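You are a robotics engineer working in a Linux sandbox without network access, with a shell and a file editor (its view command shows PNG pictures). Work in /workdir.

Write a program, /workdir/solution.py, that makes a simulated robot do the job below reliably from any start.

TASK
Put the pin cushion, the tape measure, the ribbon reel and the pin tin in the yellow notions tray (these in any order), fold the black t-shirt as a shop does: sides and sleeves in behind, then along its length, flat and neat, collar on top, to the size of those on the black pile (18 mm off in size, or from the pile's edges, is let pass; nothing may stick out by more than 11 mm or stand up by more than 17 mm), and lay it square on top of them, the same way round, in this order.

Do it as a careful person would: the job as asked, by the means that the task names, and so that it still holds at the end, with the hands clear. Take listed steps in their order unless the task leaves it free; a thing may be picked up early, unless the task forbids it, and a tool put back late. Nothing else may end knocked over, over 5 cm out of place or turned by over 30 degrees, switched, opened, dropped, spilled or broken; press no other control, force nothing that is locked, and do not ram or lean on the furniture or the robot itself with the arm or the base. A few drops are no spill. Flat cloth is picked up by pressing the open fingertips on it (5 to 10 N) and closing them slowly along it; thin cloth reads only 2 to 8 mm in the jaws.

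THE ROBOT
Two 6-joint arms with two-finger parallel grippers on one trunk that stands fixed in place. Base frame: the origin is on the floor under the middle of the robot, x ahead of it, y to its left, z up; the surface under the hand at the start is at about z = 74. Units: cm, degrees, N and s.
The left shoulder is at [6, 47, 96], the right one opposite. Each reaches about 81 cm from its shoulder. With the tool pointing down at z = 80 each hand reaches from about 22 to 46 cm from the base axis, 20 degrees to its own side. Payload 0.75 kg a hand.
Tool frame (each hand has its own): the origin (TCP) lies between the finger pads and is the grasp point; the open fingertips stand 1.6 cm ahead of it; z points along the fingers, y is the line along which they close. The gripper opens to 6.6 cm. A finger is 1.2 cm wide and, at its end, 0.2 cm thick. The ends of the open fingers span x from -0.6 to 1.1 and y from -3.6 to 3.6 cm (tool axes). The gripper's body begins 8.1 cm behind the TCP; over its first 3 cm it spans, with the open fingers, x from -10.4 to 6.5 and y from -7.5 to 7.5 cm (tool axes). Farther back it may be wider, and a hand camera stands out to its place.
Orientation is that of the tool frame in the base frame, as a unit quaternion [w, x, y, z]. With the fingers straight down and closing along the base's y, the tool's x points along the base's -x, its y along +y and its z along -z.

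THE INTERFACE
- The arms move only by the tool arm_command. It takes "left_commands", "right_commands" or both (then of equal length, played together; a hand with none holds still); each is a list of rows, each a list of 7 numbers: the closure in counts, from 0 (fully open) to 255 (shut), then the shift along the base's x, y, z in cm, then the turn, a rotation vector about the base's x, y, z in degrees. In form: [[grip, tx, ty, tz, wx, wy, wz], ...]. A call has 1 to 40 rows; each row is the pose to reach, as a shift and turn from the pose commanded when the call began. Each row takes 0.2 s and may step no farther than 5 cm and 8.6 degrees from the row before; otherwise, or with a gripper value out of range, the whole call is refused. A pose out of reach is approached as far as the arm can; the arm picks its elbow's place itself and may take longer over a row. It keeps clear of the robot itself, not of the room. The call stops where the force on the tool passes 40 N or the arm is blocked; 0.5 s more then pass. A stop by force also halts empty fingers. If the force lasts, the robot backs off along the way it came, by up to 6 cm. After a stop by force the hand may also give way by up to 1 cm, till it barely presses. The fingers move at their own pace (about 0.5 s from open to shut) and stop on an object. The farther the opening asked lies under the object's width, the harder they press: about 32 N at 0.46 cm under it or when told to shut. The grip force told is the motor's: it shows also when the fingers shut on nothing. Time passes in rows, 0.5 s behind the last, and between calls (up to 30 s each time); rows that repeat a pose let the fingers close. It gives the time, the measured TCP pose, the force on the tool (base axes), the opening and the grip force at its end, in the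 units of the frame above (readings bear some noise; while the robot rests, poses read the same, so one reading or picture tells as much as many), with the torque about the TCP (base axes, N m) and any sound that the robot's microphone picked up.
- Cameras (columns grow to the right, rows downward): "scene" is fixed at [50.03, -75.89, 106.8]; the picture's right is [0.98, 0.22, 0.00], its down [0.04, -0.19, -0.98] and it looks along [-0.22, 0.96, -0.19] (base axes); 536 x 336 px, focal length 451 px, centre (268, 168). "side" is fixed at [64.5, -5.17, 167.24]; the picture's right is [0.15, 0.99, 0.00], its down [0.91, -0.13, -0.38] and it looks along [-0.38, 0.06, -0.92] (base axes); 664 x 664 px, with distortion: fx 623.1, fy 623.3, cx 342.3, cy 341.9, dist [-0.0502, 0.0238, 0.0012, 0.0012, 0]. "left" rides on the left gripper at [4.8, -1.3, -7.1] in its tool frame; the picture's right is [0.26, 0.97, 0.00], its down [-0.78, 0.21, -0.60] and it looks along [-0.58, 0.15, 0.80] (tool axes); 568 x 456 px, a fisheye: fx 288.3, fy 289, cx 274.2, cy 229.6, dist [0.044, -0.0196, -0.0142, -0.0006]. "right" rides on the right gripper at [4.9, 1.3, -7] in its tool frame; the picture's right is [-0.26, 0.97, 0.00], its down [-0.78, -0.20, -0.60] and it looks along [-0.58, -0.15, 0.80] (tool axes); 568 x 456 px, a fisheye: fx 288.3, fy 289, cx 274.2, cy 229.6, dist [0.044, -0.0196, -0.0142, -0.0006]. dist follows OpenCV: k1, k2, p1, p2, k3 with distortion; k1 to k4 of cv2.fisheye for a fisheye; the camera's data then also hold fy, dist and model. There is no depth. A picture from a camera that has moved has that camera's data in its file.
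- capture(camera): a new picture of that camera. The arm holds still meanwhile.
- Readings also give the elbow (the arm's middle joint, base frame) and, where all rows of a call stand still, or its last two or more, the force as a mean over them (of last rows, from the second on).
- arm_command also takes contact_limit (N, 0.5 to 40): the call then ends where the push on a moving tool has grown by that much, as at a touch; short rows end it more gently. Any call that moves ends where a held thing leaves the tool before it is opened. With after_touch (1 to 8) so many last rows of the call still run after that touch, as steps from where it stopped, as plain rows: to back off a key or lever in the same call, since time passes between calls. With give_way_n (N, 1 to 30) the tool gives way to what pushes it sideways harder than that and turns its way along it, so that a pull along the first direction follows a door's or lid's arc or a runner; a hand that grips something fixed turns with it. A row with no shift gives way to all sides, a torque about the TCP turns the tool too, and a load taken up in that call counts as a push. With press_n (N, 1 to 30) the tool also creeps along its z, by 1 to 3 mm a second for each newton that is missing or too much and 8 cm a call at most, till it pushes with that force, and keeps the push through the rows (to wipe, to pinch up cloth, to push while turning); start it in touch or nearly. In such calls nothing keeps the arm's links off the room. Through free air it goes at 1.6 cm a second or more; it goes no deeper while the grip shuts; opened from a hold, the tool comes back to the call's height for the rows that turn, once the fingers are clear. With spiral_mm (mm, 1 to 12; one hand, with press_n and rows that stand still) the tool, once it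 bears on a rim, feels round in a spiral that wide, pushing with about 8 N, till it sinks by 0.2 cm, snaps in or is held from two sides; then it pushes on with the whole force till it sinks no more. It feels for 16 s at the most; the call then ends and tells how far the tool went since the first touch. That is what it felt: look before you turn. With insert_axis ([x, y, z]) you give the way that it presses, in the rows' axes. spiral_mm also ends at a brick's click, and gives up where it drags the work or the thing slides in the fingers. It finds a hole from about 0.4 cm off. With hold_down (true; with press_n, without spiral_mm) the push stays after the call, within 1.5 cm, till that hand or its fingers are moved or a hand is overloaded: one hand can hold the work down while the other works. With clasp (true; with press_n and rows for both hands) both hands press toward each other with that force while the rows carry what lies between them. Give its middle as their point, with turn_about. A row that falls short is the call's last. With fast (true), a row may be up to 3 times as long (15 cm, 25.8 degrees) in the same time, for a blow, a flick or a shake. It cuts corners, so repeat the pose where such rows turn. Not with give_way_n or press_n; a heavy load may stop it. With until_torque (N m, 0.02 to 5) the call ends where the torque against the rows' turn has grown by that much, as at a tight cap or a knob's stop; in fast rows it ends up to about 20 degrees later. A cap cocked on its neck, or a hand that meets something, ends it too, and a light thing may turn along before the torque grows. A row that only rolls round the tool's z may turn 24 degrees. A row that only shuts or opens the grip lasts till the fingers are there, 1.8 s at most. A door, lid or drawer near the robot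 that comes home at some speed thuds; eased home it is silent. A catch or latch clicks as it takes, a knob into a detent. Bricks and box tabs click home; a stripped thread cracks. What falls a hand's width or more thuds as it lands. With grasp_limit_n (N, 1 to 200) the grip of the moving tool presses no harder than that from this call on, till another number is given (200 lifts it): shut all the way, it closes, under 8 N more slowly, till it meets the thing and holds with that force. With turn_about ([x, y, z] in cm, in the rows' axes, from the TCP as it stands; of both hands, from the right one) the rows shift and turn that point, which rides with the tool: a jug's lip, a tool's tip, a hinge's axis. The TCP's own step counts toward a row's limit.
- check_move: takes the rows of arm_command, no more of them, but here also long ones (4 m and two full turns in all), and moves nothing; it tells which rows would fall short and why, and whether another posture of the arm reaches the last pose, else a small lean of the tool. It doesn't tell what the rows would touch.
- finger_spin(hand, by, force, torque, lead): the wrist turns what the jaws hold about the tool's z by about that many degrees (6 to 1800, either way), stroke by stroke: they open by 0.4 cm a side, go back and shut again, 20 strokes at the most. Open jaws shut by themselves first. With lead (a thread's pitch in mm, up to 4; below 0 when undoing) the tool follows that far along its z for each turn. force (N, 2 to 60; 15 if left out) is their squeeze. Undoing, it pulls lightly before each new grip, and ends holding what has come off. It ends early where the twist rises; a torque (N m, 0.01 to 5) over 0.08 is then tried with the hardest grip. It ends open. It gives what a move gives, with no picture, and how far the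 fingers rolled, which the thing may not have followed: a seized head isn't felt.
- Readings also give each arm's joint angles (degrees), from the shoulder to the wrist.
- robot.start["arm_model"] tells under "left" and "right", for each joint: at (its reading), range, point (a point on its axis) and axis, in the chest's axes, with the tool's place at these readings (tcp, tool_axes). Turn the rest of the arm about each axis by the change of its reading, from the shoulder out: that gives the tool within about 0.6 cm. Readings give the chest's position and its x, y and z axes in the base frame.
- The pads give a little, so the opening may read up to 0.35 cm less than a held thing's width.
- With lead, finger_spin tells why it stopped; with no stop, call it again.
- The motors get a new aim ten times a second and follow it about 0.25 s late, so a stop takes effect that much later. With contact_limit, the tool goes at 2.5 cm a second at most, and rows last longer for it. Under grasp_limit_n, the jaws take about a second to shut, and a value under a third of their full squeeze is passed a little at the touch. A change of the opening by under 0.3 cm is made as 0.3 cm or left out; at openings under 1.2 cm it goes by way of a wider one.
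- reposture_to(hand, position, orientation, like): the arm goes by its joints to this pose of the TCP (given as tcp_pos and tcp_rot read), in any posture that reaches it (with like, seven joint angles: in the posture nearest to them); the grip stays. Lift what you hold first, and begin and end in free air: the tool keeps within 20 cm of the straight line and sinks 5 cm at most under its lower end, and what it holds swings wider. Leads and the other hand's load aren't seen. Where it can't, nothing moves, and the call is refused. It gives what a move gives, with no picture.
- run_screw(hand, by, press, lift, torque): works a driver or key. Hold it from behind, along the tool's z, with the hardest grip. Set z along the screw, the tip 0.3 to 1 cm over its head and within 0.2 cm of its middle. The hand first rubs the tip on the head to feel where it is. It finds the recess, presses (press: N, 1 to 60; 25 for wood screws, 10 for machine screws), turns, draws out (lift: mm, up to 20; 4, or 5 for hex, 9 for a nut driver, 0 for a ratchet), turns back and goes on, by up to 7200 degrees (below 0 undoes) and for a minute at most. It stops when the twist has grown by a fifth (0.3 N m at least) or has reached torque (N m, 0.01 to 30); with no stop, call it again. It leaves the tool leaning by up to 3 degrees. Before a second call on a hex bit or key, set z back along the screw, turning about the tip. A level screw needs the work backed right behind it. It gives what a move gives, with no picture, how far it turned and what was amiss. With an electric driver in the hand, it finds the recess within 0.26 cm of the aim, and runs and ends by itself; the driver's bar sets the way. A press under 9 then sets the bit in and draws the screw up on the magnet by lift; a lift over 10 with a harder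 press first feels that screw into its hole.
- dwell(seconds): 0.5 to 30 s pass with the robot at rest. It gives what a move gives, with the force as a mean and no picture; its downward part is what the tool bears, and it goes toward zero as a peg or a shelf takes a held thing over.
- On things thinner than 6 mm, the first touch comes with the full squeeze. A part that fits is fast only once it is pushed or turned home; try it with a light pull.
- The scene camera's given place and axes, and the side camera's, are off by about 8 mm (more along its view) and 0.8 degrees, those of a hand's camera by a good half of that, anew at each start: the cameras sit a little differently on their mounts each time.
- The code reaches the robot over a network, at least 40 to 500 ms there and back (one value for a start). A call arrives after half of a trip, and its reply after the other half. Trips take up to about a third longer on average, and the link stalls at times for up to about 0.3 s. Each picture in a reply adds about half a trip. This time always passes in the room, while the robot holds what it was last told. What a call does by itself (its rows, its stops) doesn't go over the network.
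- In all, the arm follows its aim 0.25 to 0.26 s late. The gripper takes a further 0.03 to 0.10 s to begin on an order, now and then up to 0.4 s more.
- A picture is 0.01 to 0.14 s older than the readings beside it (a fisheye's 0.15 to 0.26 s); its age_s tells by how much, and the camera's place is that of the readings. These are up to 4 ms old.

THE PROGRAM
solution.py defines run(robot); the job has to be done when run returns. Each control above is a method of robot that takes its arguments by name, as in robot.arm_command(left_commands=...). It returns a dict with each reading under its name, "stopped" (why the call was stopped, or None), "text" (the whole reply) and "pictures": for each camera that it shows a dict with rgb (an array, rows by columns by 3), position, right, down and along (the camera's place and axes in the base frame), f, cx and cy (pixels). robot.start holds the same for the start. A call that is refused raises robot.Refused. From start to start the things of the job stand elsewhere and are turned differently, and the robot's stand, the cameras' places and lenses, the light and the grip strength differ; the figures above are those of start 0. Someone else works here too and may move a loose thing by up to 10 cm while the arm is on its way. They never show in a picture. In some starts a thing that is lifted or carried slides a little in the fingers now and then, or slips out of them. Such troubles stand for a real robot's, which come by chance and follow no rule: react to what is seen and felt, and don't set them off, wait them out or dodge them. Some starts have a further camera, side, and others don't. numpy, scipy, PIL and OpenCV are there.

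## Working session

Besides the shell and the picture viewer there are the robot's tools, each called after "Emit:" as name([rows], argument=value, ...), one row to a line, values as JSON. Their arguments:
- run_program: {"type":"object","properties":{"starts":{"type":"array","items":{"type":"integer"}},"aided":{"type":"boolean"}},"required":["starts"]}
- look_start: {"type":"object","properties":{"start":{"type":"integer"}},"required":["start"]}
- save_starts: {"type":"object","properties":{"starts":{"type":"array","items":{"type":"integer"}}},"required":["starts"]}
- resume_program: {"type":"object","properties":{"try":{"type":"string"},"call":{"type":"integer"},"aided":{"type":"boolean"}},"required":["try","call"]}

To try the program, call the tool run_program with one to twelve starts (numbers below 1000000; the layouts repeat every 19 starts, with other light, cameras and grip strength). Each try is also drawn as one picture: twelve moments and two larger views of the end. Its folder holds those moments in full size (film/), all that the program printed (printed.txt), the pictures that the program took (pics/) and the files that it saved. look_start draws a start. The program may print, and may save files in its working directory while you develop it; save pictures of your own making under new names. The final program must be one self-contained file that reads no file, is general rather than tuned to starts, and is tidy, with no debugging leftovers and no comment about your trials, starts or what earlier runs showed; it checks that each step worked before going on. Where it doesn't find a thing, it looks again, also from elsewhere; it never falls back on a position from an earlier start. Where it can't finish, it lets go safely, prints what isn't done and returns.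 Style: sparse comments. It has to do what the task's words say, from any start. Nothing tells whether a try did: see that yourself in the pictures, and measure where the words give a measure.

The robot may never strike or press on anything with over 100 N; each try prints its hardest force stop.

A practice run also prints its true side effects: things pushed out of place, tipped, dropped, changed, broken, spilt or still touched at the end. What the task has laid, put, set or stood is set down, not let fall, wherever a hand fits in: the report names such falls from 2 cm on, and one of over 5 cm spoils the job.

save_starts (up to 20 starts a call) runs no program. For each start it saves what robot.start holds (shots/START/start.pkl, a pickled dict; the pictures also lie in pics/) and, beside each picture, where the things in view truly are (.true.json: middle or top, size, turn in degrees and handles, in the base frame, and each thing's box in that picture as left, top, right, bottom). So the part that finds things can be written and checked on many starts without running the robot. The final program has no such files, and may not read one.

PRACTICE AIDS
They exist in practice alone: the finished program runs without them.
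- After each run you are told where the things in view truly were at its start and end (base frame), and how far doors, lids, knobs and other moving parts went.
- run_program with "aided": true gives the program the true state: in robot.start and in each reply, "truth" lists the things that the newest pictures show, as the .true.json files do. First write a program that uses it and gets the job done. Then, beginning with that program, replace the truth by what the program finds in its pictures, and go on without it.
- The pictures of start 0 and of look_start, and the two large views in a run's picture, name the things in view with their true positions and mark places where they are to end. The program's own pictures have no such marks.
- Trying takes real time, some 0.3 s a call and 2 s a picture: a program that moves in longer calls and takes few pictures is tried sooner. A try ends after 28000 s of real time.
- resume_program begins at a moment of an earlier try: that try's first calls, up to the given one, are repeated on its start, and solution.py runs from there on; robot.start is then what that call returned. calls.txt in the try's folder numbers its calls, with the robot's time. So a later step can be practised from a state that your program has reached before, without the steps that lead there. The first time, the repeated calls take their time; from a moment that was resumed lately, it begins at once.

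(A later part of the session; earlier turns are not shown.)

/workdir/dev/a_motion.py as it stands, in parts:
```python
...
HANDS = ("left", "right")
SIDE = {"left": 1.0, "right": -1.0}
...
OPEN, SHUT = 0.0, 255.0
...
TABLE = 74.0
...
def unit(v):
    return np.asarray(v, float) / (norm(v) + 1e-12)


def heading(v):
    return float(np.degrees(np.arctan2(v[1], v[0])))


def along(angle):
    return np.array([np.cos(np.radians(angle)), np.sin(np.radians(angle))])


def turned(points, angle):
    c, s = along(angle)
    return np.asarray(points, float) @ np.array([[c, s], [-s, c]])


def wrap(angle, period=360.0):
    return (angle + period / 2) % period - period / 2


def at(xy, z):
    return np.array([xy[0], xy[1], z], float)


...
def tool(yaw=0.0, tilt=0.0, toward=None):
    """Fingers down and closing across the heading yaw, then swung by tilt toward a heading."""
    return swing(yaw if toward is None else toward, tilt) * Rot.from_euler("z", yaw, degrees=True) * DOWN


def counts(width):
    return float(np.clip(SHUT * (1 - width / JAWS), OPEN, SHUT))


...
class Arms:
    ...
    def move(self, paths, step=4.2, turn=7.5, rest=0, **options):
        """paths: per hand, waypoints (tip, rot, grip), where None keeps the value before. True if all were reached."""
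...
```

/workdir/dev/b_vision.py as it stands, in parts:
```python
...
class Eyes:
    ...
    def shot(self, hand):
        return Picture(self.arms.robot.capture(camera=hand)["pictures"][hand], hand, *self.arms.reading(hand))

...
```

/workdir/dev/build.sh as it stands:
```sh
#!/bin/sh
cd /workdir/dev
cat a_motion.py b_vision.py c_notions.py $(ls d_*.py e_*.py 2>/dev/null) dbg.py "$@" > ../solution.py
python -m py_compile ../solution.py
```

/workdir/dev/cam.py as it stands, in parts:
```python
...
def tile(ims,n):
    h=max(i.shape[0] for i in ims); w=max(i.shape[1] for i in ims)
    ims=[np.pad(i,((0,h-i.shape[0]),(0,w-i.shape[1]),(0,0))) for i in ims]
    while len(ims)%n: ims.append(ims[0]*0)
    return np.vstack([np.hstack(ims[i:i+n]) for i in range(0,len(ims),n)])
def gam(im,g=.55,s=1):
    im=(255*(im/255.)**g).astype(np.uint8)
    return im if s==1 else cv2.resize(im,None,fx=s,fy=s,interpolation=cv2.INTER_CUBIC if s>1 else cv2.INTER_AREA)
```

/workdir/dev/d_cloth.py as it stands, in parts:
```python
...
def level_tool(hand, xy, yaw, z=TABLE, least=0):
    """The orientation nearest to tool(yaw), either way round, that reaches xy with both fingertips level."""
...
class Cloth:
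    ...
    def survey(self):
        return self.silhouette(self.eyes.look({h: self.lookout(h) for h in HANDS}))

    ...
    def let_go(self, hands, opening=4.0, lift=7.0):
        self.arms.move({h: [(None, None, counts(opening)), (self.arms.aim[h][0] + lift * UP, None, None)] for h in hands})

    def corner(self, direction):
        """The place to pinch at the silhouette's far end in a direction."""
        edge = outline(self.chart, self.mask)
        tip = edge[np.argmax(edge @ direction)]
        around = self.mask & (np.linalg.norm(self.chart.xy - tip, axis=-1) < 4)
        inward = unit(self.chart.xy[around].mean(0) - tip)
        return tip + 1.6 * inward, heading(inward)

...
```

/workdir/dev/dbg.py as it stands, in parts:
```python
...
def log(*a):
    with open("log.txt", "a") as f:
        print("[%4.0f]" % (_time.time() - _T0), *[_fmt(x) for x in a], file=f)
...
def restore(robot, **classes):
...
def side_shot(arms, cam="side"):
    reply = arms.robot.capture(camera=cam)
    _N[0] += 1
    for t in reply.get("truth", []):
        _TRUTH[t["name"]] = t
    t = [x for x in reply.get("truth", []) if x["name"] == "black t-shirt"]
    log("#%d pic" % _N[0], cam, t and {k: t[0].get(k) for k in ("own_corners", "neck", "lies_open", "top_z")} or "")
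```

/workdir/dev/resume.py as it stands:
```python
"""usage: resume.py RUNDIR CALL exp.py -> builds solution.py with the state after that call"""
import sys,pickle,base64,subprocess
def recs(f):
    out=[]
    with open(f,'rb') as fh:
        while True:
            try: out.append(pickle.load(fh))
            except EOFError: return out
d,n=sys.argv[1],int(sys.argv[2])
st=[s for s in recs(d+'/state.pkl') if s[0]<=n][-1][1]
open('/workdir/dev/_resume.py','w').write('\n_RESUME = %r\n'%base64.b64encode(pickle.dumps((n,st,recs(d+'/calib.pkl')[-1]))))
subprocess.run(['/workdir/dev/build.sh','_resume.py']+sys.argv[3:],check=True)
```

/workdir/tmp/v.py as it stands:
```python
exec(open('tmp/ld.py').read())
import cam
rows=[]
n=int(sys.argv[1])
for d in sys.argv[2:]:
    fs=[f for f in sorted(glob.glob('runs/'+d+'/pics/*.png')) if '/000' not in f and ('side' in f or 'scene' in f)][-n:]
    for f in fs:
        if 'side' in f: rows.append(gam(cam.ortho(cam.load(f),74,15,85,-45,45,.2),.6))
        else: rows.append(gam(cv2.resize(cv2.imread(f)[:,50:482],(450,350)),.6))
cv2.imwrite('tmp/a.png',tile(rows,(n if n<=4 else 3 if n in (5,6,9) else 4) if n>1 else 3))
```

View /workdir/tmp/a.png

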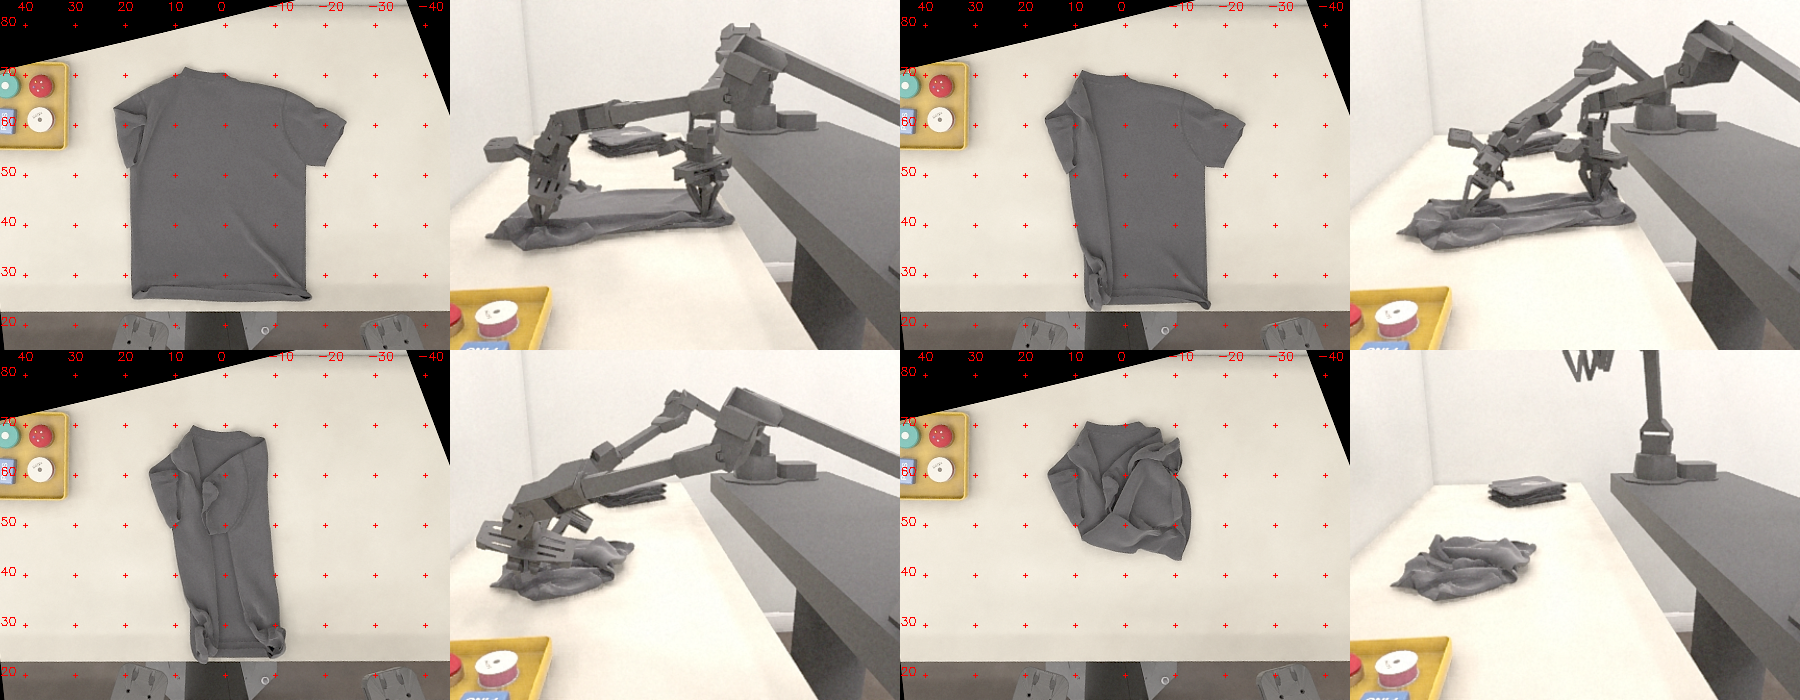

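```bash
cd /workdir; grep -h table runs/008_start*/log.txt runs/009_start*/log.txt | cut -c1-60; tail -4 runs/009_start1/log.txt | cut -c1-220;  tail -3 runs/009_start4/log.txt | cut -c1-220; python tmp/v.py 3 009_start1 009_start4 009_start12
```

```text
[  64] table 23.25 55.75
[  61] table 23.75 55.75
[  53] table 29.5 55.75
[  57] table 29.25 54.75
[  65] table 23.0 55.75 pile [[57.44, -46.14], [55.98, -69.6
[  60] table 23.75 55.75 pile [[64.61, -70.41], [42.82, -82.
[  58] table 29.25 54.75 pile [[72.21, -50.58], [66.63, -72.
[ 468] #95 t=186.4 r 10 to [33.0, -14.0, 112.0] tilt 0 err [0.4, -0.1, -0.4] F [-2, -5, -4] w 6.59   
[ 470] #96 pic left {'own_corners': [[53.2, 4.0, 75.4], [30.5, 26.7, 74.2], [60.5, 11.7, 74.1], [31.6, -26.3, 74.6]], 'neck': [50.2, -12.8, 74.1], 'lies_open': 0.57, 'top_z': 78.4}
[ 472] #97 pic right {'own_corners': [[53.2, 4.0, 75.4], [30.5, 26.7, 74.2], [60.5, 11.7, 74.1], [31.6, -26.3, 74.6]], 'neck': [50.2, -12.8, 74.1], 'lies_open': 0.57, 'top_z': 78.4}
[ 474] #98 pic side {'own_corners': [[53.2, 4.0, 75.4], [30.5, 26.7, 74.2], [60.5, 11.7, 74.1], [31.6, -26.3, 74.6]], 'neck': [50.2, -12.8, 74.1], 'lies_open': 0.57, 'top_z': 78.4}
[ 461] #98 pic left {'own_corners': [[41.5, -25.4, 74.2], [54.8, -6.4, 74.6], [36.3, 22.7, 74.8], [50.1, -24.4, 74.6]], 'neck': [53.2, 2.8, 74.4], 'lies_open': 0.46, 'top_z': 78.1}
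[ 462] #99 pic right {'own_corners': [[41.5, -25.4, 74.2], [54.8, -6.4, 74.6], [36.3, 22.7, 74.8], [50.1, -24.4, 74.6]], 'neck': [53.2, 2.8, 74.4], 'lies_open': 0.46, 'top_z': 78.1}
[ 464] #100 pic side {'own_corners': [[41.5, -25.4, 74.2], [54.8, -6.4, 74.6], [36.3, 22.7, 74.8], [50.1, -24.4, 74.6]], 'neck': [53.2, 2.8, 74.4], 'lies_open': 0.46, 'top_z': 78.1}
```

View /workdir/tmp/a.png

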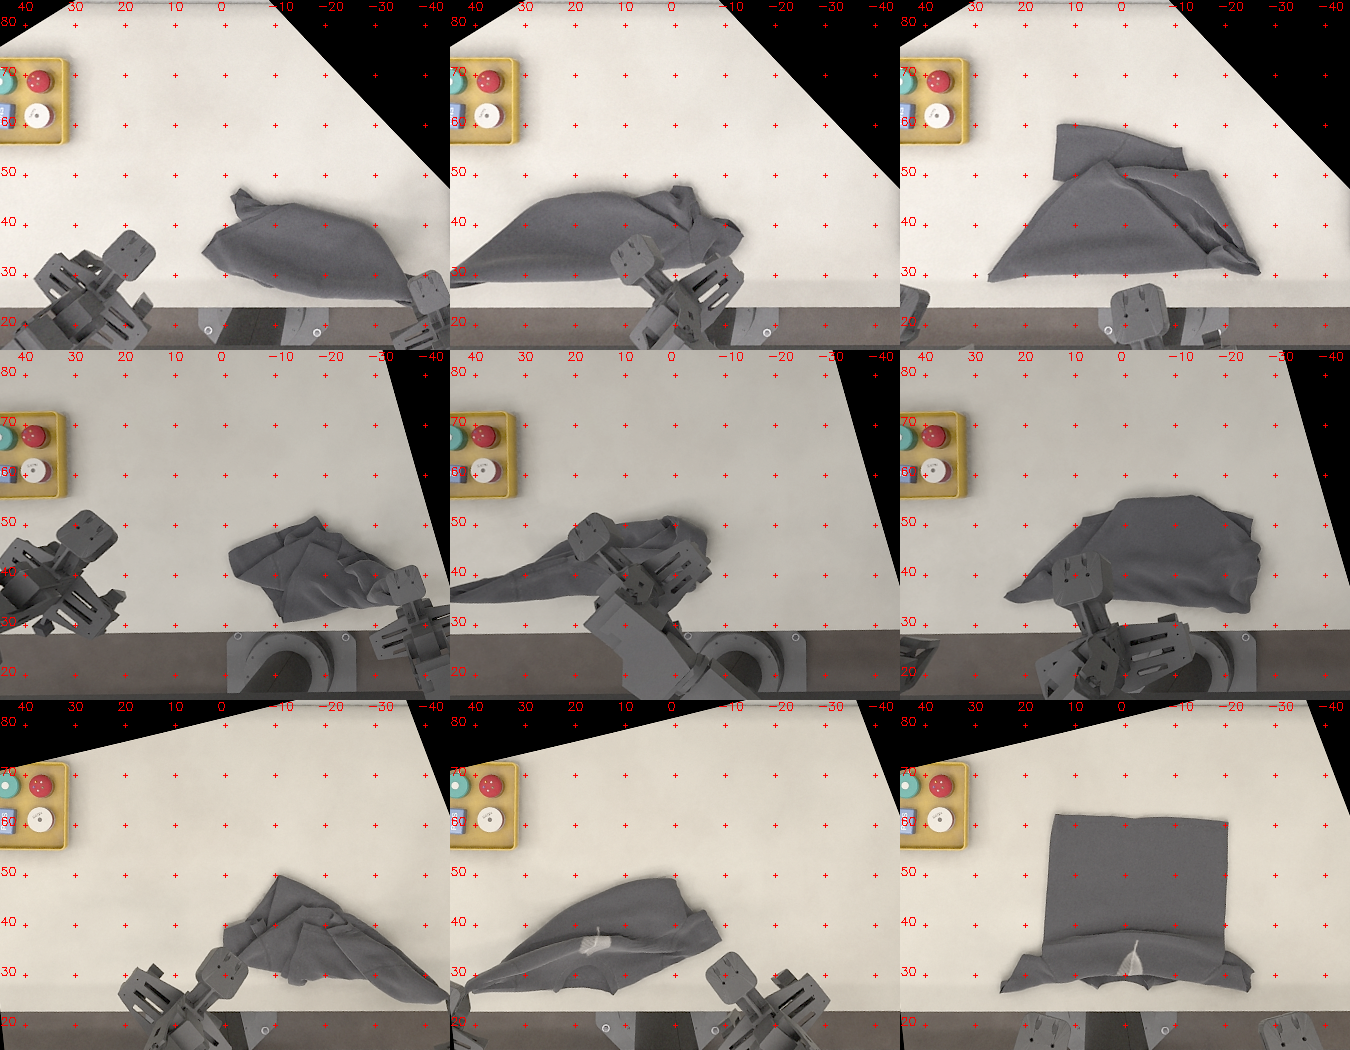

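```bash
cd /workdir; cat > dev/exp9.py <<'E'


def peg(arms, pegs, depth=2.2, margin=0.8, press=0.25, keep=1.0):
    """pegs: {hand: (edge xy, inward heading)}"""
    down, shut = {}, {}
    opening = depth + margin
    for h, (edge, inward) in pegs.items():
        rot = level_tool(h, edge, inward + 90)
        closing = unit(rot.apply([0, 1.0, 0])[:2]); closing *= np.sign(closing @ along(inward))
        xy = edge + (depth - margin) / 2 * closing
        z0 = TABLE + 0.9 * np.hypot(*rot.apply([0, 0, 1.0])[:2])
        down[h] = [(at(xy, z0 + 6), rot, counts(opening)), (at(xy, z0 + 2), rot, None), (at(xy, z0 + 0.6), rot, None), (at(xy, z0 - press), rot, None)]
        shut[h] = [(at(xy + keep * s * opening / 2 * closing, z0 - press - 0.03 * s), None, counts(opening * (1 - s))) for s in (0.25, 0.5, 0.75, 1)]
    arms.move(down)
    arms.move(shut, rest=1)


def run(robot):
    S = restore(robot)
    c, arms, eyes = S["cloth"], S["arms"], S["eyes"]
    c.survey()
    ch = c.chart
    def border(x, s):
        row = c.mask[int((x - ch.origin[0]) / ch.cell)]
        ys = ch.y[0][row]
        return np.array([x, ys.max() + 0.15 if s > 0 else ys.min() - 0.15])
    for depth, x in ((1.4, 36), (2.2, 42), (3.4, 33)):
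        g = {"right": (border(x, -1), 92), "left": (border(x, 1), -88)}
        log("depth", depth, g)
        peg(arms, {"right": g["right"]}, depth, keep=1)
        peg(arms, {"left": g["left"]}, depth, keep=0)
        for h in HANDS: eyes.shot(h)
        arms.move({h: [(arms.aim[h][0] + [0, -1.5 * s, 3], None, None)] for h, s in SIDE.items()}, rest=2)
        for h in HANDS: eyes.shot(h)
        arms.move({h: [(arms.aim[h][0] + [0, 2 * s, -2.2], None, None), (None, None, counts(3)), (arms.aim[h][0] + [0, 2 * s, 3], None, None)] for h, s in SIDE.items()}, rest=2)
        for h in HANDS: eyes.shot(h)
        c.survey()
    side_shot(arms)
E
python dev/resume.py runs/013_start12 106 exp9.py
```

```text
(no output)
```

Emit:
resume_program(try="013_start12", call=106, aided=true)

```text
start 12: the program ran to its end; ended at 257 s after 49 calls; force stops 0; side effects: none; picture: runs/016_start12/film.png
truly, at the start (base frame, cm): pin cushion middle [39.6, 26.7, 75.6], turned -80.0 degrees; yellow notions tray top [58.1, 24.5, 74.4], turned 63.0 degrees; tape measure middle [30.6, 8.0, 75.0], turned -65.0 degrees; ribbon reel middle [33.3, 19.4, 75.1], turned -96.0 degrees; pin tin middle [41.5, 5.8, 75.0], turned -82.0 degrees; black t-shirt middle [51.2, -27.8, 77.0], its own corners (two of the hem, then the upper outer ends) [[43.7, -25.1, 74.2], [49.9, -30.5, 74.4], [49.3, -36.2, 74.1], [46.5, -18.4, 74.1]], the middle of its top edge [60.9, -31.1, 74.9], 18% lying open; notions tray middle [58.1, 24.5, 75.5], turned -117.0 degrees
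truly, at the end (base frame, cm): pin cushion middle [68.4, 35.8, 76.0], turned -39.0 degrees; yellow notions tray top [64.6, 39.2, 74.4], turned 89.0 degrees; tape measure middle [68.7, 42.5, 75.4], turned -11.0 degrees; ribbon reel middle [61.9, 35.8, 75.5], turned -61.0 degrees; pin tin middle [61.6, 42.7, 75.4], turned -4.0 degrees; black t-shirt middle [44.3, 3.0, 74.1], its own corners (two of the hem, then the upper outer ends) [[22.4, -14.9, 70.1], [22.4, 19.1, 69.9], [58.5, 21.0, 75.9], [55.9, -21.4, 75.5]], the middle of its top edge [66.0, 4.1, 74.2], 86% lying open
```

```bash
cd /workdir; cat runs/016_start12/log.txt | grep -v 'pic [lr]' | grep -v 'w 6\.[0-9]' | cut -c1-160; python - <<'E'
exec(open('tmp/ld.py').read())
fs=[f for f in sorted(glob.glob('runs/016_start12/pics/*.png')) if '/000' not in f and 'side' not in f][2:]
ims=[]
for k in range(3):
    g=fs[8*k:8*k+6]
    for f in [g[i] for i in (1,3,5,0,2,4)]:
        ims.append(gam(cv2.imread(f)[170:456,130:430],.5))
cv2.imwrite('tmp/a.png',tile(ims,6))
E
```

```text
[ 117] depth 1.4 {'right': [[36.0, -16.15], 92], 'left': [[36.0, 19.25], -88]}
[ 122] #110 t=198.0 r 11 to [36.0, -15.9, 73.8] tilt 0 err [0.3, 0.1, 0.5] F [-1, -4, 14] w 2.16   
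[ 131] #111 t=199.7 r 5 to [36.0, -14.8, 73.7] tilt 0 err [0.6, -0.1, 0.5] F [-2, -4, 14] w 0.2   
[ 146] #112 t=202.8 l 12 to [36.0, 19.0, 73.8] tilt 0 err [0.4, -0.4, 0.4] F [-2, 2, 16] w 2.14   
[ 158] #113 t=205.2 l 5 to [36.0, 19.0, 73.7] tilt 0 err [0.5, -0.6, 0.5] F [-2, 0, 16] w 0.2   
[ 171] #116 t=207.2 l 4 to [36.0, 17.5, 76.7] tilt 0 err [0.2, -0.1, -0.2] F [0, 0, -2] w 0.18   
[ 171] #116 t=207.2 r 4 to [36.0, -13.3, 76.7] tilt 0 err [0.0, -0.1, -0.2] F [0, 0, -2] w 0.2   
[ 187] #119 t=209.7 l 6 to [36.0, 19.5, 79.7] tilt 0 err [0.3, -0.1, -0.3] F [1, 1, -3] w 2.98   
[ 187] #119 t=209.7 r 6 to [36.0, -15.3, 79.7] tilt 0 err [0.0, -0.1, -0.2] F [-1, 1, -2] w 3.0   
[ 197] depth 2.2 {'right': [[42.0, -15.55], 92], 'left': [[42.0, 20.15], -88]}
[ 202] #125 t=216.7 r 13 to [42.0, -14.9, 73.8] tilt 0 err [0.3, -0.2, 0.5] F [-3, -2, 13] w 2.94   
[ 211] #126 t=218.3 r 5 to [41.9, -13.4, 73.7] tilt 0 err [0.7, -0.3, 0.6] F [-3, -5, 11] w 0.0   
[ 226] #127 t=221.4 l 12 to [42.0, 19.5, 73.8] tilt 0 err [0.4, -0.3, 0.4] F [-2, 1, 10] w 2.95   
[ 267] #128 t=229.7 l 5 to [42.0, 19.5, 73.7] tilt 0 err [0.4, -0.7, 0.5] F [-2, 1, 12] w 0.48   
[ 279] #131 t=231.7 l 4 to [42.0, 18.0, 76.7] tilt 0 err [0.2, -0.3, -0.4] F [0, 0, -2] w 0.21   
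[ 279] #131 t=231.7 r 4 to [41.9, -11.9, 76.7] tilt 0 err [0.1, -0.2, -0.3] F [0, 0, -2] w 0.0   
[ 292] #134 t=234.2 l 6 to [42.0, 20.0, 79.7] tilt 0 err [0.3, -0.1, -0.2] F [1, 0, -2] w 3.01   
[ 292] #134 t=234.2 r 6 to [41.9, -13.9, 79.7] tilt 0 err [0.0, -0.3, -0.3] F [0, 0, -2] w 3.0   
[ 301] depth 3.4 {'right': [[33.0, -15.55], 92], 'left': [[33.0, 19.85], -88]}
[ 306] #140 t=241.2 r 12 to [33.0, -14.3, 73.8] tilt 0 err [0.3, -0.1, 0.5] F [-1, -2, 16] w 4.14   
[ 316] #141 t=242.9 r 5 to [32.9, -12.2, 73.7] tilt 0 err [0.7, -0.2, 0.5] F [-1, -5, 15] w 0.31   
[ 332] #142 t=245.7 l 11 to [33.0, 18.6, 73.8] tilt 0 err [0.4, -0.4, 0.4] F [-4, 3, 19] w 4.13   
[ 346] #143 t=248.2 l 5 to [33.0, 18.6, 73.7] tilt 0 err [0.4, -0.8, 0.5] F [0, 0, 14] w 0.28   
[ 361] #146 t=250.1 l 4 to [33.0, 17.1, 76.7] tilt 0 err [0.1, -0.2, -0.2] F [0, 0, -2] w 0.27   
[ 361] #146 t=250.1 r 4 to [32.9, -10.7, 76.7] tilt 0 err [0.1, -0.2, -0.1] F [0, 0, -3] w 0.27   
[ 375] #149 t=252.7 l 6 to [33.0, 19.1, 79.7] tilt 0 err [-0.0, -0.2, -0.2] F [0, 0, -3] w 2.97   
[ 375] #149 t=252.7 r 6 to [32.9, -12.7, 79.7] tilt 0 err [0.2, -0.3, -0.2] F [0, 0, -1] w 2.95   
[ 388] #155 pic side {'own_corners': [[22.4, -14.9, 70.1], [22.4, 19.1, 69.9], [58.5, 21.0, 75.9], [55.9, -21.4, 75.5]], 'neck': [66.0, 4.1, 74.2], 'lies_open':
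```

View /workdir/tmp/a.png

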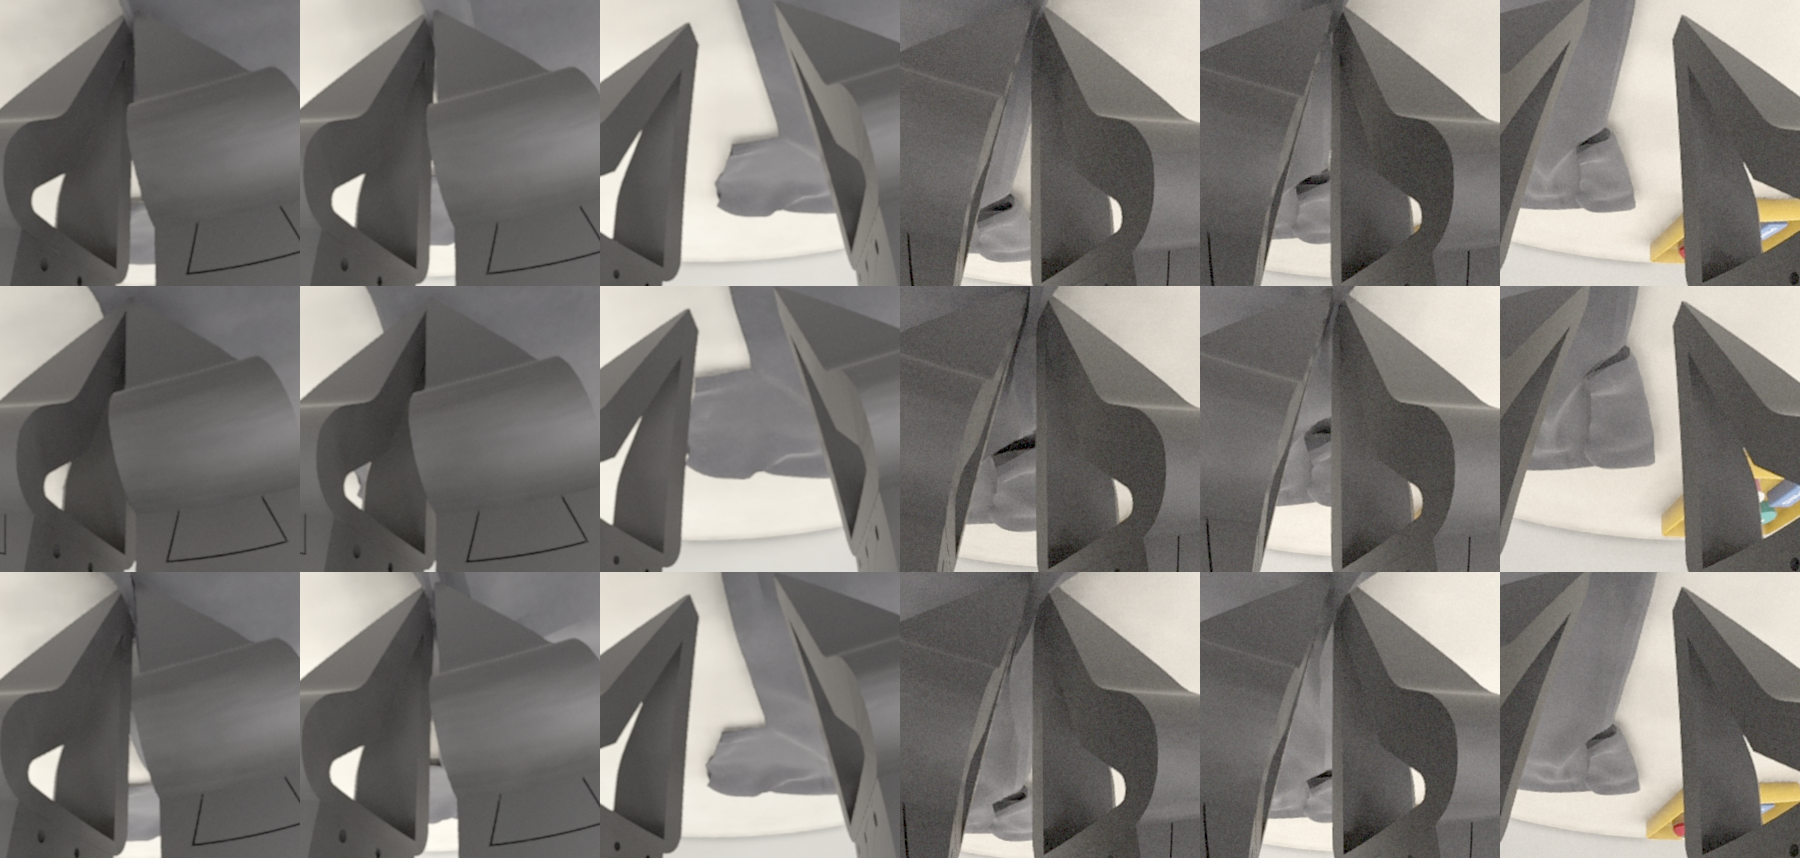

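```bash
cd /workdir; python - <<'E'
exec(open('tmp/ld.py').read())
fs=[f for f in sorted(glob.glob('runs/016_start12/pics/*.png')) if '/000' not in f and 'side' not in f][2:]
ims=[]
for k in range(3):
    g=fs[8*k:8*k+6]
    for f in [g[i] for i in (1,3,5,0,2,4)]:
        ims.append(gam(cv2.imread(f)[10:240,130:430],.5))
cv2.imwrite('tmp/a.png',tile(ims,6))
E
```

```text
(no output)
```

View /workdir/tmp/a.png

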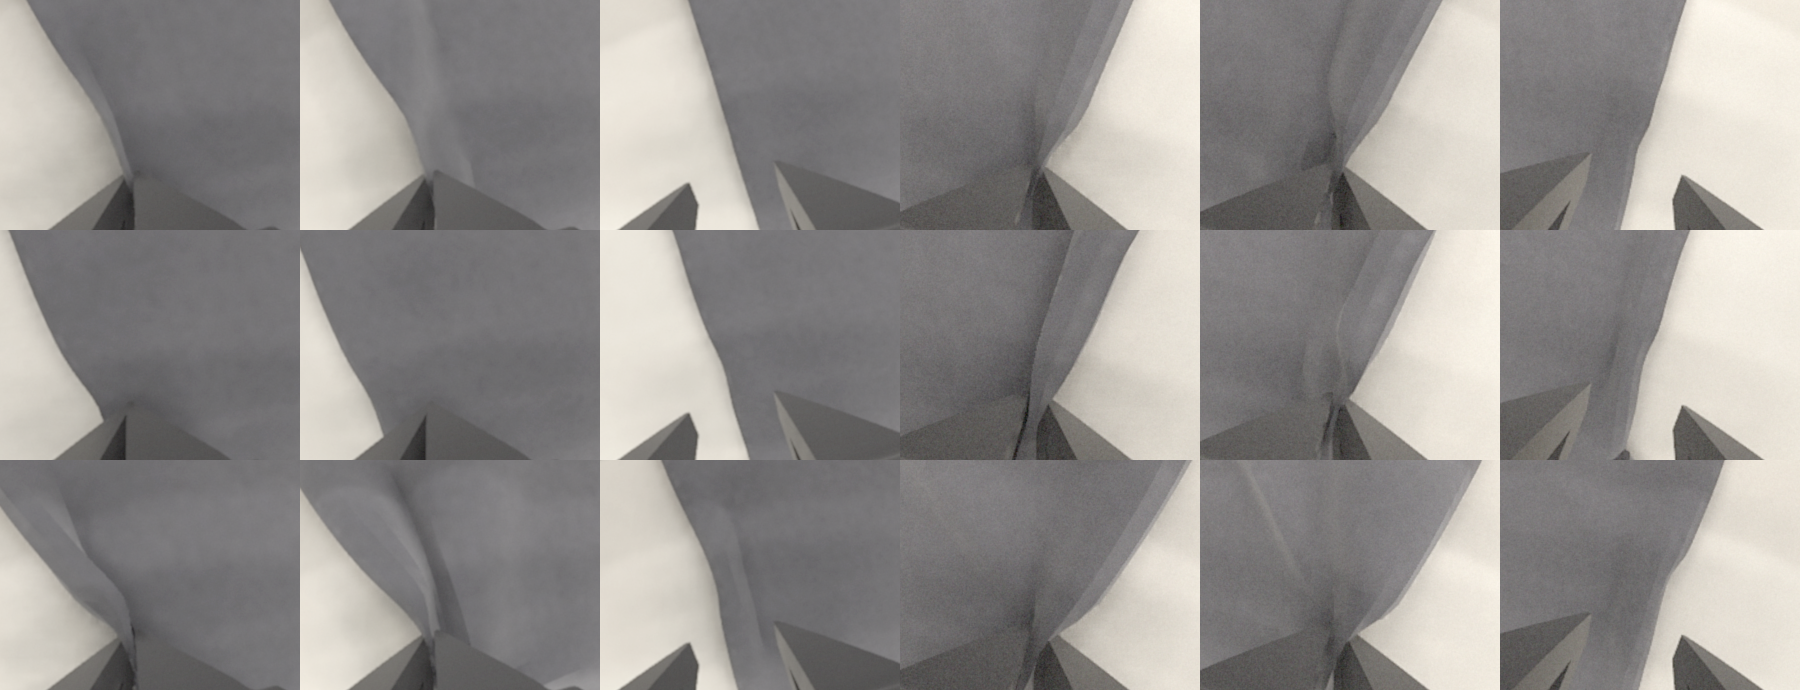

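```bash
cd /workdir
python - <<'E'
s=open('dev/exp9.py').read()
s=s[:s.index('def run(robot)')].replace("depth=2.2, margin=0.8, press=0.25, keep=1.0","depth=1.6, margin=0.8, press=0.2, keep=0.5")
s+='''
def body(c, lo=25, hi=43):
    ch = c.chart
    xs = np.arange(max(lo, c.near + 1.5), hi, 0.6)
    out = {}
    for s in (1, -1):
        ys = [s * (s * ch.y[0][c.mask[int((x - ch.origin[0]) / ch.cell)]]).max() + 0.15 * s for x in xs]
        out[s] = np.polyfit(xs, ys, 1)
    return out


def border(c, x, s):
    ch = c.chart
    ys = ch.y[0][c.mask[int((x - ch.origin[0]) / ch.cell)]]
    return np.array([x, ys.max() + 0.15 if s > 0 else ys.min() - 0.15])


def flip(arms, hand, line, goal=None, end_z=1.2, lean=0, n=8, extra=0.8):
    """waypoints that carry the held edge over the line y = line(x)"""
    p, rot = arms.aim[hand]
    yaw = heading(-rot.apply([1.0, 0, 0]) + rot.apply([0, 0, 1.0]))
    axis = np.degrees(np.arctan(line[0]))
    q = turned(p[:2] - [0, line[1]], -axis)
    s, r = np.sign(q[1]), abs(q[1])
    end = r - extra if goal is None else goal
    turn = wrap(2 * (axis - yaw), 180)
    out = []
    for a in np.linspace(0, 1, n + 1)[1:]:
        z = TABLE + 0.55 * r * (1 - abs(2 * a - 1) ** 1.6) + end_z * min(1, 4 * a)
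        xy = turned([q[0], s * (r - a * (r + end))], axis) + [0, line[1]]
        out.append((at(xy, z), tool(yaw + a * turn, lean * a, axis + 90 * s), None))
    return out


def run(robot):
    S = restore(robot)
    c, arms, eyes = S["cloth"], S["arms"], S["eyes"]
    c.survey()
    b = body(c); mid = (b[1] + b[-1]) / 2
    log("body", b)
    line = mid - [0, 10.3]
    xy, inward = c.corner(unit([0.25, -1]))
    tip = xy - 1.6 * along(inward)
    peg(arms, {"right": (tip, inward)}, 2.0)
    arms.move({"right": flip(arms, "right", line, end_z=1.5)}, step=3)
    c.let_go(["right"], 2.5, 5)
    c.survey()
    side_shot(arms)
    peg(arms, {"right": (border(c, 28, -1), 92)})
    arms.move({"right": flip(arms, "right", line, lean=20, end_z=1.0)}, step=2)
    side_shot(arms, "scene")
    c.let_go(["right"], 2.5, 5)
    c.survey()
    side_shot(arms)
    b = body(c); log("body", b)
    line = b[1] - [0, 6.9]
    xy, inward = c.corner(unit([0.25, 1]))
    tip = xy - 1.6 * along(inward)
    peg(arms, {"left": (tip, inward), "right": (border(c, 29, 1), -50)})
    arms.move({"left": flip(arms, "left", line, end_z=1.5), "right": flip(arms, "right", line, lean=25, end_z=1.0)}, step=3)
    side_shot(arms, "scene")
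    c.let_go(HANDS, 2.5, 5)
    c.survey()
    side_shot(arms)
    side_shot(arms, "scene")
'''
open('dev/exp10.py','w').write(s)
E
python dev/resume.py runs/013_start12 106 exp10.py
```

```text
(no output)
```

Emit:
resume_program(try="013_start12", call=106, aided=true)

```text
start 12: the program ran to its end; ended at 247 s after 30 calls; force stops 0; side effects: none; picture: runs/017_start12/film.png
truly, at the start (base frame, cm): pin cushion middle [39.6, 26.7, 75.6], turned -80.0 degrees; yellow notions tray top [58.1, 24.5, 74.4], turned 63.0 degrees; tape measure middle [30.6, 8.0, 75.0], turned -65.0 degrees; ribbon reel middle [33.3, 19.4, 75.1], turned -96.0 degrees; pin tin middle [41.5, 5.8, 75.0], turned -82.0 degrees; black t-shirt middle [51.2, -27.8, 77.0], its own corners (two of the hem, then the upper outer ends) [[43.7, -25.1, 74.2], [49.9, -30.5, 74.4], [49.3, -36.2, 74.1], [46.5, -18.4, 74.1]], the middle of its top edge [60.9, -31.1, 74.9], 18% lying open; notions tray middle [58.1, 24.5, 75.5], turned -117.0 degrees
truly, at the end (base frame, cm): pin cushion middle [68.4, 35.8, 76.0], turned -39.0 degrees; yellow notions tray top [64.6, 39.2, 74.4], turned 89.0 degrees; tape measure middle [68.7, 42.5, 75.4], turned -11.0 degrees; ribbon reel middle [61.9, 35.8, 75.5], turned -61.0 degrees; pin tin middle [61.6, 42.7, 75.4], turned -4.0 degrees; black t-shirt middle [44.4, 1.1, 74.6], its own corners (two of the hem, then the upper outer ends) [[25.8, -13.6, 74.3], [27.8, 11.1, 75.2], [60.0, 4.5, 74.9], [54.8, 3.7, 74.7]], the middle of its top edge [65.8, 3.9, 74.2], 52% lying open
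```

```bash
cd /workdir; cat > tmp/lg.sh <<'E'
#!/bin/bash
grep -v 'pic [lr]' runs/$1/log.txt | grep -v 'w 6\.[0-9]' | sed -e "s/'own_corners'/c/; s/'lies_open'/open/; s/{'grasp_limit_n': 200}//; s/, /,/g; s/^\[ *[0-9]*\] //" | cut -c1-${2:-170}
tail -1 runs/$1/log.txt | cut -c1-7; grep -A8 Traceback runs/$1/printed.txt | tail -5
E
chmod +x tmp/lg.sh; tmp/lg.sh 017_start12; python tmp/v.py 6 017_start12
```

```text
body {1: [0.03,18.19],-1: [0.06,-18.24]}
#110 t=198.4 r 13 to [58.3,-22.4,73.8] tilt 0 err [0.3,-0.3,0.6] F [-6,-2,11] w 2.79   
#111 t=200.1 r 5 to [58.0,-21.7,73.8] tilt 0 err [0.6,-0.4,0.7] F [-5,-3,10] w 0.18   
#112 t=204.0 r 16 to [56.9,5.1,75.5] tilt 46 err [0.0,-0.0,-0.1] F [0,0,1] w 0.17   
#113 t=205.4 r 3 to [56.9,5.1,80.5] tilt 46 err [0.1,-0.1,-0.4] F [4,5,-2] w 2.46   
#117 pic side {c: [[23.5,-16.7,74.0],[21.9,17.0,70.2],[59.5,19.9,75.9],[56.6,3.5,74.9]],'neck': [66.7,3.2,74.2],open: 0.72,'top_z': 76.8}
#118 t=212.7 r 12 to [28.0,-12.8,73.8] tilt 0 err [0.4,0.1,0.5] F [-2,-2,17] w 2.32   
#119 t=214.3 r 5 to [28.0,-12.2,73.8] tilt 0 err [0.4,0.0,0.4] F [-2,-4,16] w 0.15   
#120 t=216.6 r 8 to [27.7,-6.9,75.0] tilt 19 err [0.2,-0.2,-0.2] F [-1,-3,2] w 0.14   
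#121 pic scene {c: [[27.3,-10.4,75.7],[22.0,17.0,70.2],[59.5,19.9,75.9],[56.1,3.4,74.9]],'neck': [66.7,3.1,74.2],open: 0.71,'top_z': 76.5}
#122 t=223.0 r 3 to [27.7,-6.9,80.0] tilt 19 err [0.2,-0.3,-0.4] F [0,0,-2] w 2.53   
#126 pic side {c: [[26.3,-12.3,74.4],[22.0,17.1,70.2],[59.5,19.9,75.9],[56.1,3.4,74.9]],'neck': [66.7,3.1,74.2],open: 0.72,'top_z': 76.6}
body {1: [0.04,17.96],-1: [0.14,-15.29]}
#127 t=230.3 l 15 to [58.4,24.7,73.8] tilt 0 err [0.3,-0.2,0.6] F [-3,1,10] w 2.44   
#127 t=230.3 r 15 to [29.3,18.7,74.4] tilt 39 err [0.2,-0.0,0.3] F [-1,-5,3] w 2.38   
#128 t=232.0 l 5 to [58.2,24.2,73.8] tilt 0 err [0.6,-0.2,0.6] F [-6,3,8] w 0.2   
#128 t=232.0 r 5 to [29.9,18.4,74.3] tilt 39 err [-0.2,0.4,0.3] F [0,5,4] w 0.24   
#129 t=235.9 l 16 to [58.9,2.9,75.5] tilt 29 err [0.3,-0.2,0.2] F [0,0,1] w 0.18   
#129 t=235.9 r 16 to [30.3,6.6,75.0] tilt 25 err [0.3,0.0,0.2] F [2,4,0] w 0.22   
#130 pic scene {c: [[25.8,-13.0,74.3],[27.7,11.6,75.3],[60.7,3.7,74.8],[55.4,3.2,74.5]],'neck': [66.3,3.1,74.2],open: 0.52,'top_z': 76.9}
#131 t=242.3 l 3 to [58.9,2.9,80.5] tilt 29 err [0.5,-0.4,-0.4] F [6,-5,-3] w 2.48   
#131 t=242.3 r 3 to [30.3,6.6,80.0] tilt 25 err [0.1,-0.4,-0.5] F [0,0,-2] w 2.53   
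#135 pic side {c: [[25.8,-13.6,74.3],[27.8,11.1,75.2],[60.0,4.5,74.9],[54.8,3.7,74.7]],'neck': [65.8,3.9,74.2],open: 0.52,'top_z': 77.2}
#136 pic scene {c: [[25.8,-13.6,74.3],[27.8,11.1,75.2],[60.0,4.5,74.9],[54.8,3.7,74.7]],'neck': [65.8,3.9,74.2],open: 0.52,'top_z': 77.2}
[ 228] 
```

View /workdir/tmp/a.png

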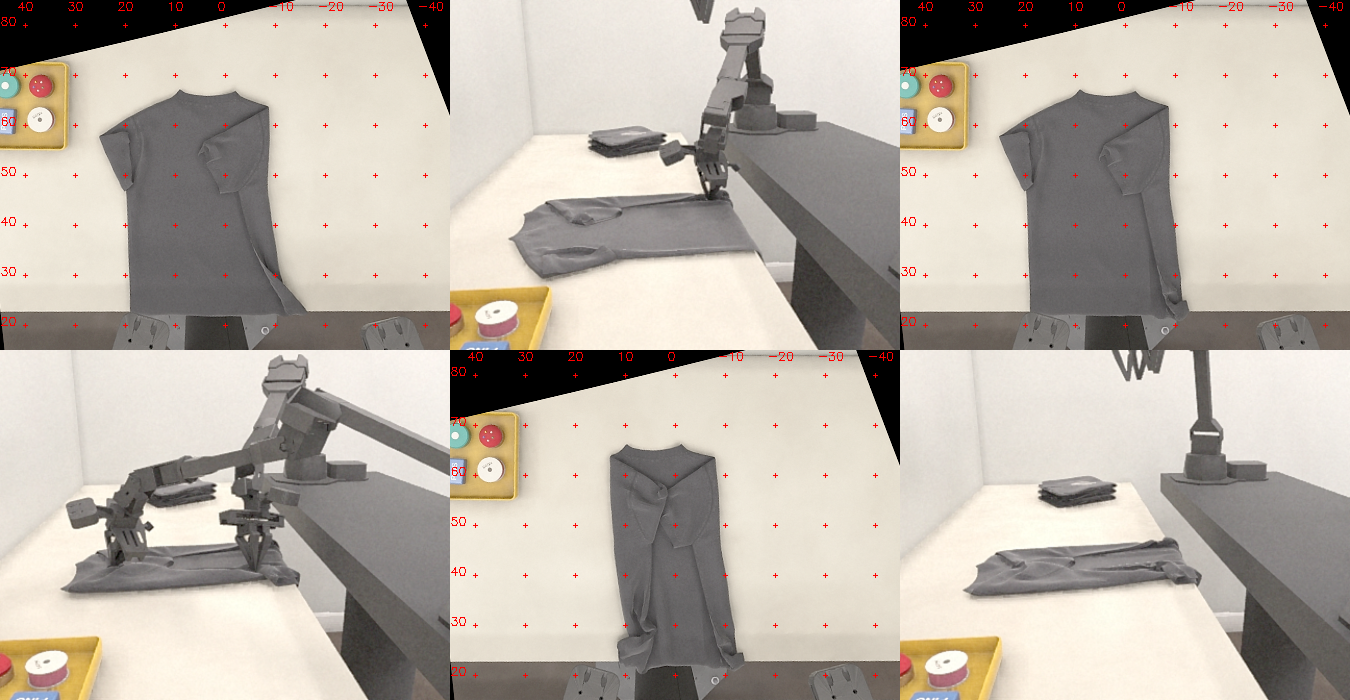

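```bash
cd /workdir
python - <<'E'
s=open('dev/exp10.py').read()
s=s[:s.index('def run(robot)')]
s=s.replace("keep=0.5):","keep=0.5, tilt=0):").replace("level_tool(h, edge, inward + 90)","level_tool(h, edge, inward + 90, TABLE, tilt)")
open('dev/lib10.py','w').write(s)
open('dev/exp11.py','w').write('''
def run(robot):
    S = restore(robot)
    c, arms, eyes = S["cloth"], S["arms"], S["eyes"]
    c.survey()
    b = body(c); mid = (b[1] + b[-1]) / 2
    for h, s in SIDE.items():
        xy, inward = c.corner(unit([0.25, s]))
        peg(arms, {h: (xy - 1.6 * along(inward), inward)}, 2.0)
        arms.move({h: flip(arms, h, mid + [0, 10.0 * s], end_z=1.5)}, step=3)
        c.let_go([h], 2.5, 5)
        arms.move({h: [((50, 25 * s, 90), tool(-20 * s), OPEN)]})
    c.survey()
    side_shot(arms)
    x0 = 56
    def spot(x, s): return np.array([x, np.polyval(mid, x) + 8.5 * s])
    paths = {}
    for h, s in SIDE.items():
        rot = tool(-45 * s, 35)
        paths[h] = [(at(spot(x0, s), 80), rot, counts(2)), (at(spot(x0, s), 76), None, None), (at(spot(x0, s), 74.7), None, None)]
    arms.move(paths)
    arms.move({h: [(at(spot(x0 + 10, s), 74.7), None, None)] for h, s in SIDE.items()}, step=1.5)
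    side_shot(arms, "scene")
    arms.move({h: [(at(spot(x0 + 10, s), 80), None, None)] for h, s in SIDE.items()})
    c.survey()
    side_shot(arms)
''')
E
python dev/resume.py runs/013_start12 106 lib10.py exp11.py
```

```text
(no output)
```

Emit:
resume_program(try="013_start12", call=106, aided=true)

```text
start 12: the program ran to its end; ended at 235 s after 25 calls; force stops 0; side effects: none; picture: runs/018_start12/film.png
truly, at the start (base frame, cm): pin cushion middle [39.6, 26.7, 75.6], turned -80.0 degrees; yellow notions tray top [58.1, 24.5, 74.4], turned 63.0 degrees; tape measure middle [30.6, 8.0, 75.0], turned -65.0 degrees; ribbon reel middle [33.3, 19.4, 75.1], turned -96.0 degrees; pin tin middle [41.5, 5.8, 75.0], turned -82.0 degrees; black t-shirt middle [51.2, -27.8, 77.0], its own corners (two of the hem, then the upper outer ends) [[43.7, -25.1, 74.2], [49.9, -30.5, 74.4], [49.3, -36.2, 74.1], [46.5, -18.4, 74.1]], the middle of its top edge [60.9, -31.1, 74.9], 18% lying open; notions tray middle [58.1, 24.5, 75.5], turned -117.0 degrees
truly, at the end (base frame, cm): pin cushion middle [68.4, 35.8, 76.0], turned -39.0 degrees; yellow notions tray top [64.6, 39.2, 74.4], turned 89.0 degrees; tape measure middle [68.7, 42.5, 75.4], turned -11.0 degrees; ribbon reel middle [61.9, 35.8, 75.5], turned -61.0 degrees; pin tin middle [61.6, 42.7, 75.4], turned -4.0 degrees; black t-shirt middle [55.0, 2.1, 74.7], its own corners (two of the hem, then the upper outer ends) [[33.9, -16.3, 74.2], [32.6, 16.7, 75.0], [70.9, 3.7, 75.3], [65.6, 4.2, 76.8]], the middle of its top edge [76.3, 3.7, 74.2], 59% lying open
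```

```bash
cd /workdir; tmp/lg.sh 018_start12; python tmp/v.py 3 018_start12
```

```text
#110 t=198.6 l 14 to [58.6,24.3,73.8] tilt 0 err [0.3,-0.3,0.6] F [-6,2,9] w 2.77   
#111 t=200.3 l 5 to [58.3,23.6,73.8] tilt 0 err [0.6,-0.1,0.6] F [0,0,9] w 0.22   
#112 t=203.9 l 15 to [59.2,2.1,75.5] tilt 32 err [0.3,-0.3,0.2] F [1,0,1] w 0.21   
#113 t=205.4 l 3 to [59.2,2.1,80.5] tilt 32 err [0.3,-0.3,-0.5] F [0,-1,-2] w 2.51   
#115 t=210.9 r 13 to [58.3,-22.4,73.8] tilt 0 err [0.3,-0.2,0.5] F [-5,-2,11] w 2.79   
#116 t=212.6 r 5 to [58.0,-21.7,73.8] tilt 0 err [0.6,-0.3,0.6] F [-6,-4,10] w 0.21   
#117 t=216.5 r 16 to [56.8,5.7,75.5] tilt 48 err [0.3,-0.4,0.2] F [0,-1,2] w 0.2   
#118 t=218.0 r 3 to [56.8,5.7,80.5] tilt 48 err [0.1,-0.3,-0.4] F [4,5,-3] w 2.51   
#123 pic side {c: [[24.7,-16.1,74.2],[23.6,17.1,74.8],[61.5,3.1,75.4],[56.6,3.8,76.7]],'neck': [66.8,3.1,74.2],open: 0.55,'top_z': 78.0}
#124 t=227.2 l 13 to [56.0,10.9,74.7] tilt 33 err [0.5,-0.0,0.3] F [-4,2,5] w 2.0   
#124 t=227.2 r 13 to [56.0,-6.1,74.7] tilt 34 err [0.4,-0.3,0.3] F [-3,-3,4] w 1.99   
#125 t=229.3 l 7 to [66.0,11.3,74.7] tilt 36 err [0.2,-0.5,0.3] F [-6,3,3] w 2.0   
#125 t=229.3 r 7 to [66.0,-5.7,74.7] tilt 48 err [0.2,0.2,0.5] F [-5,-2,4] w 2.0   
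#126 pic scene {c: [[33.9,-16.3,74.2],[32.6,16.7,75.0],[70.9,3.7,75.3],[65.6,4.3,76.7]],'neck': [76.2,3.7,74.2],open: 0.59,'top_z': 78.0}
#127 t=230.7 l 2 to [66.0,11.3,80.0] tilt 36 err [0.3,-0.3,-0.3] F [7,-3,-2] w 2.0   
#127 t=230.7 r 2 to [66.0,-5.7,80.0] tilt 48 err [0.1,-0.1,-0.4] F [4,3,-1] w 1.99   
#131 pic side {c: [[33.9,-16.3,74.2],[32.6,16.7,75.0],[70.9,3.7,75.3],[65.6,4.2,76.8]],'neck': [76.3,3.7,74.2],open: 0.59,'top_z': 77.9}
[ 157] 
```

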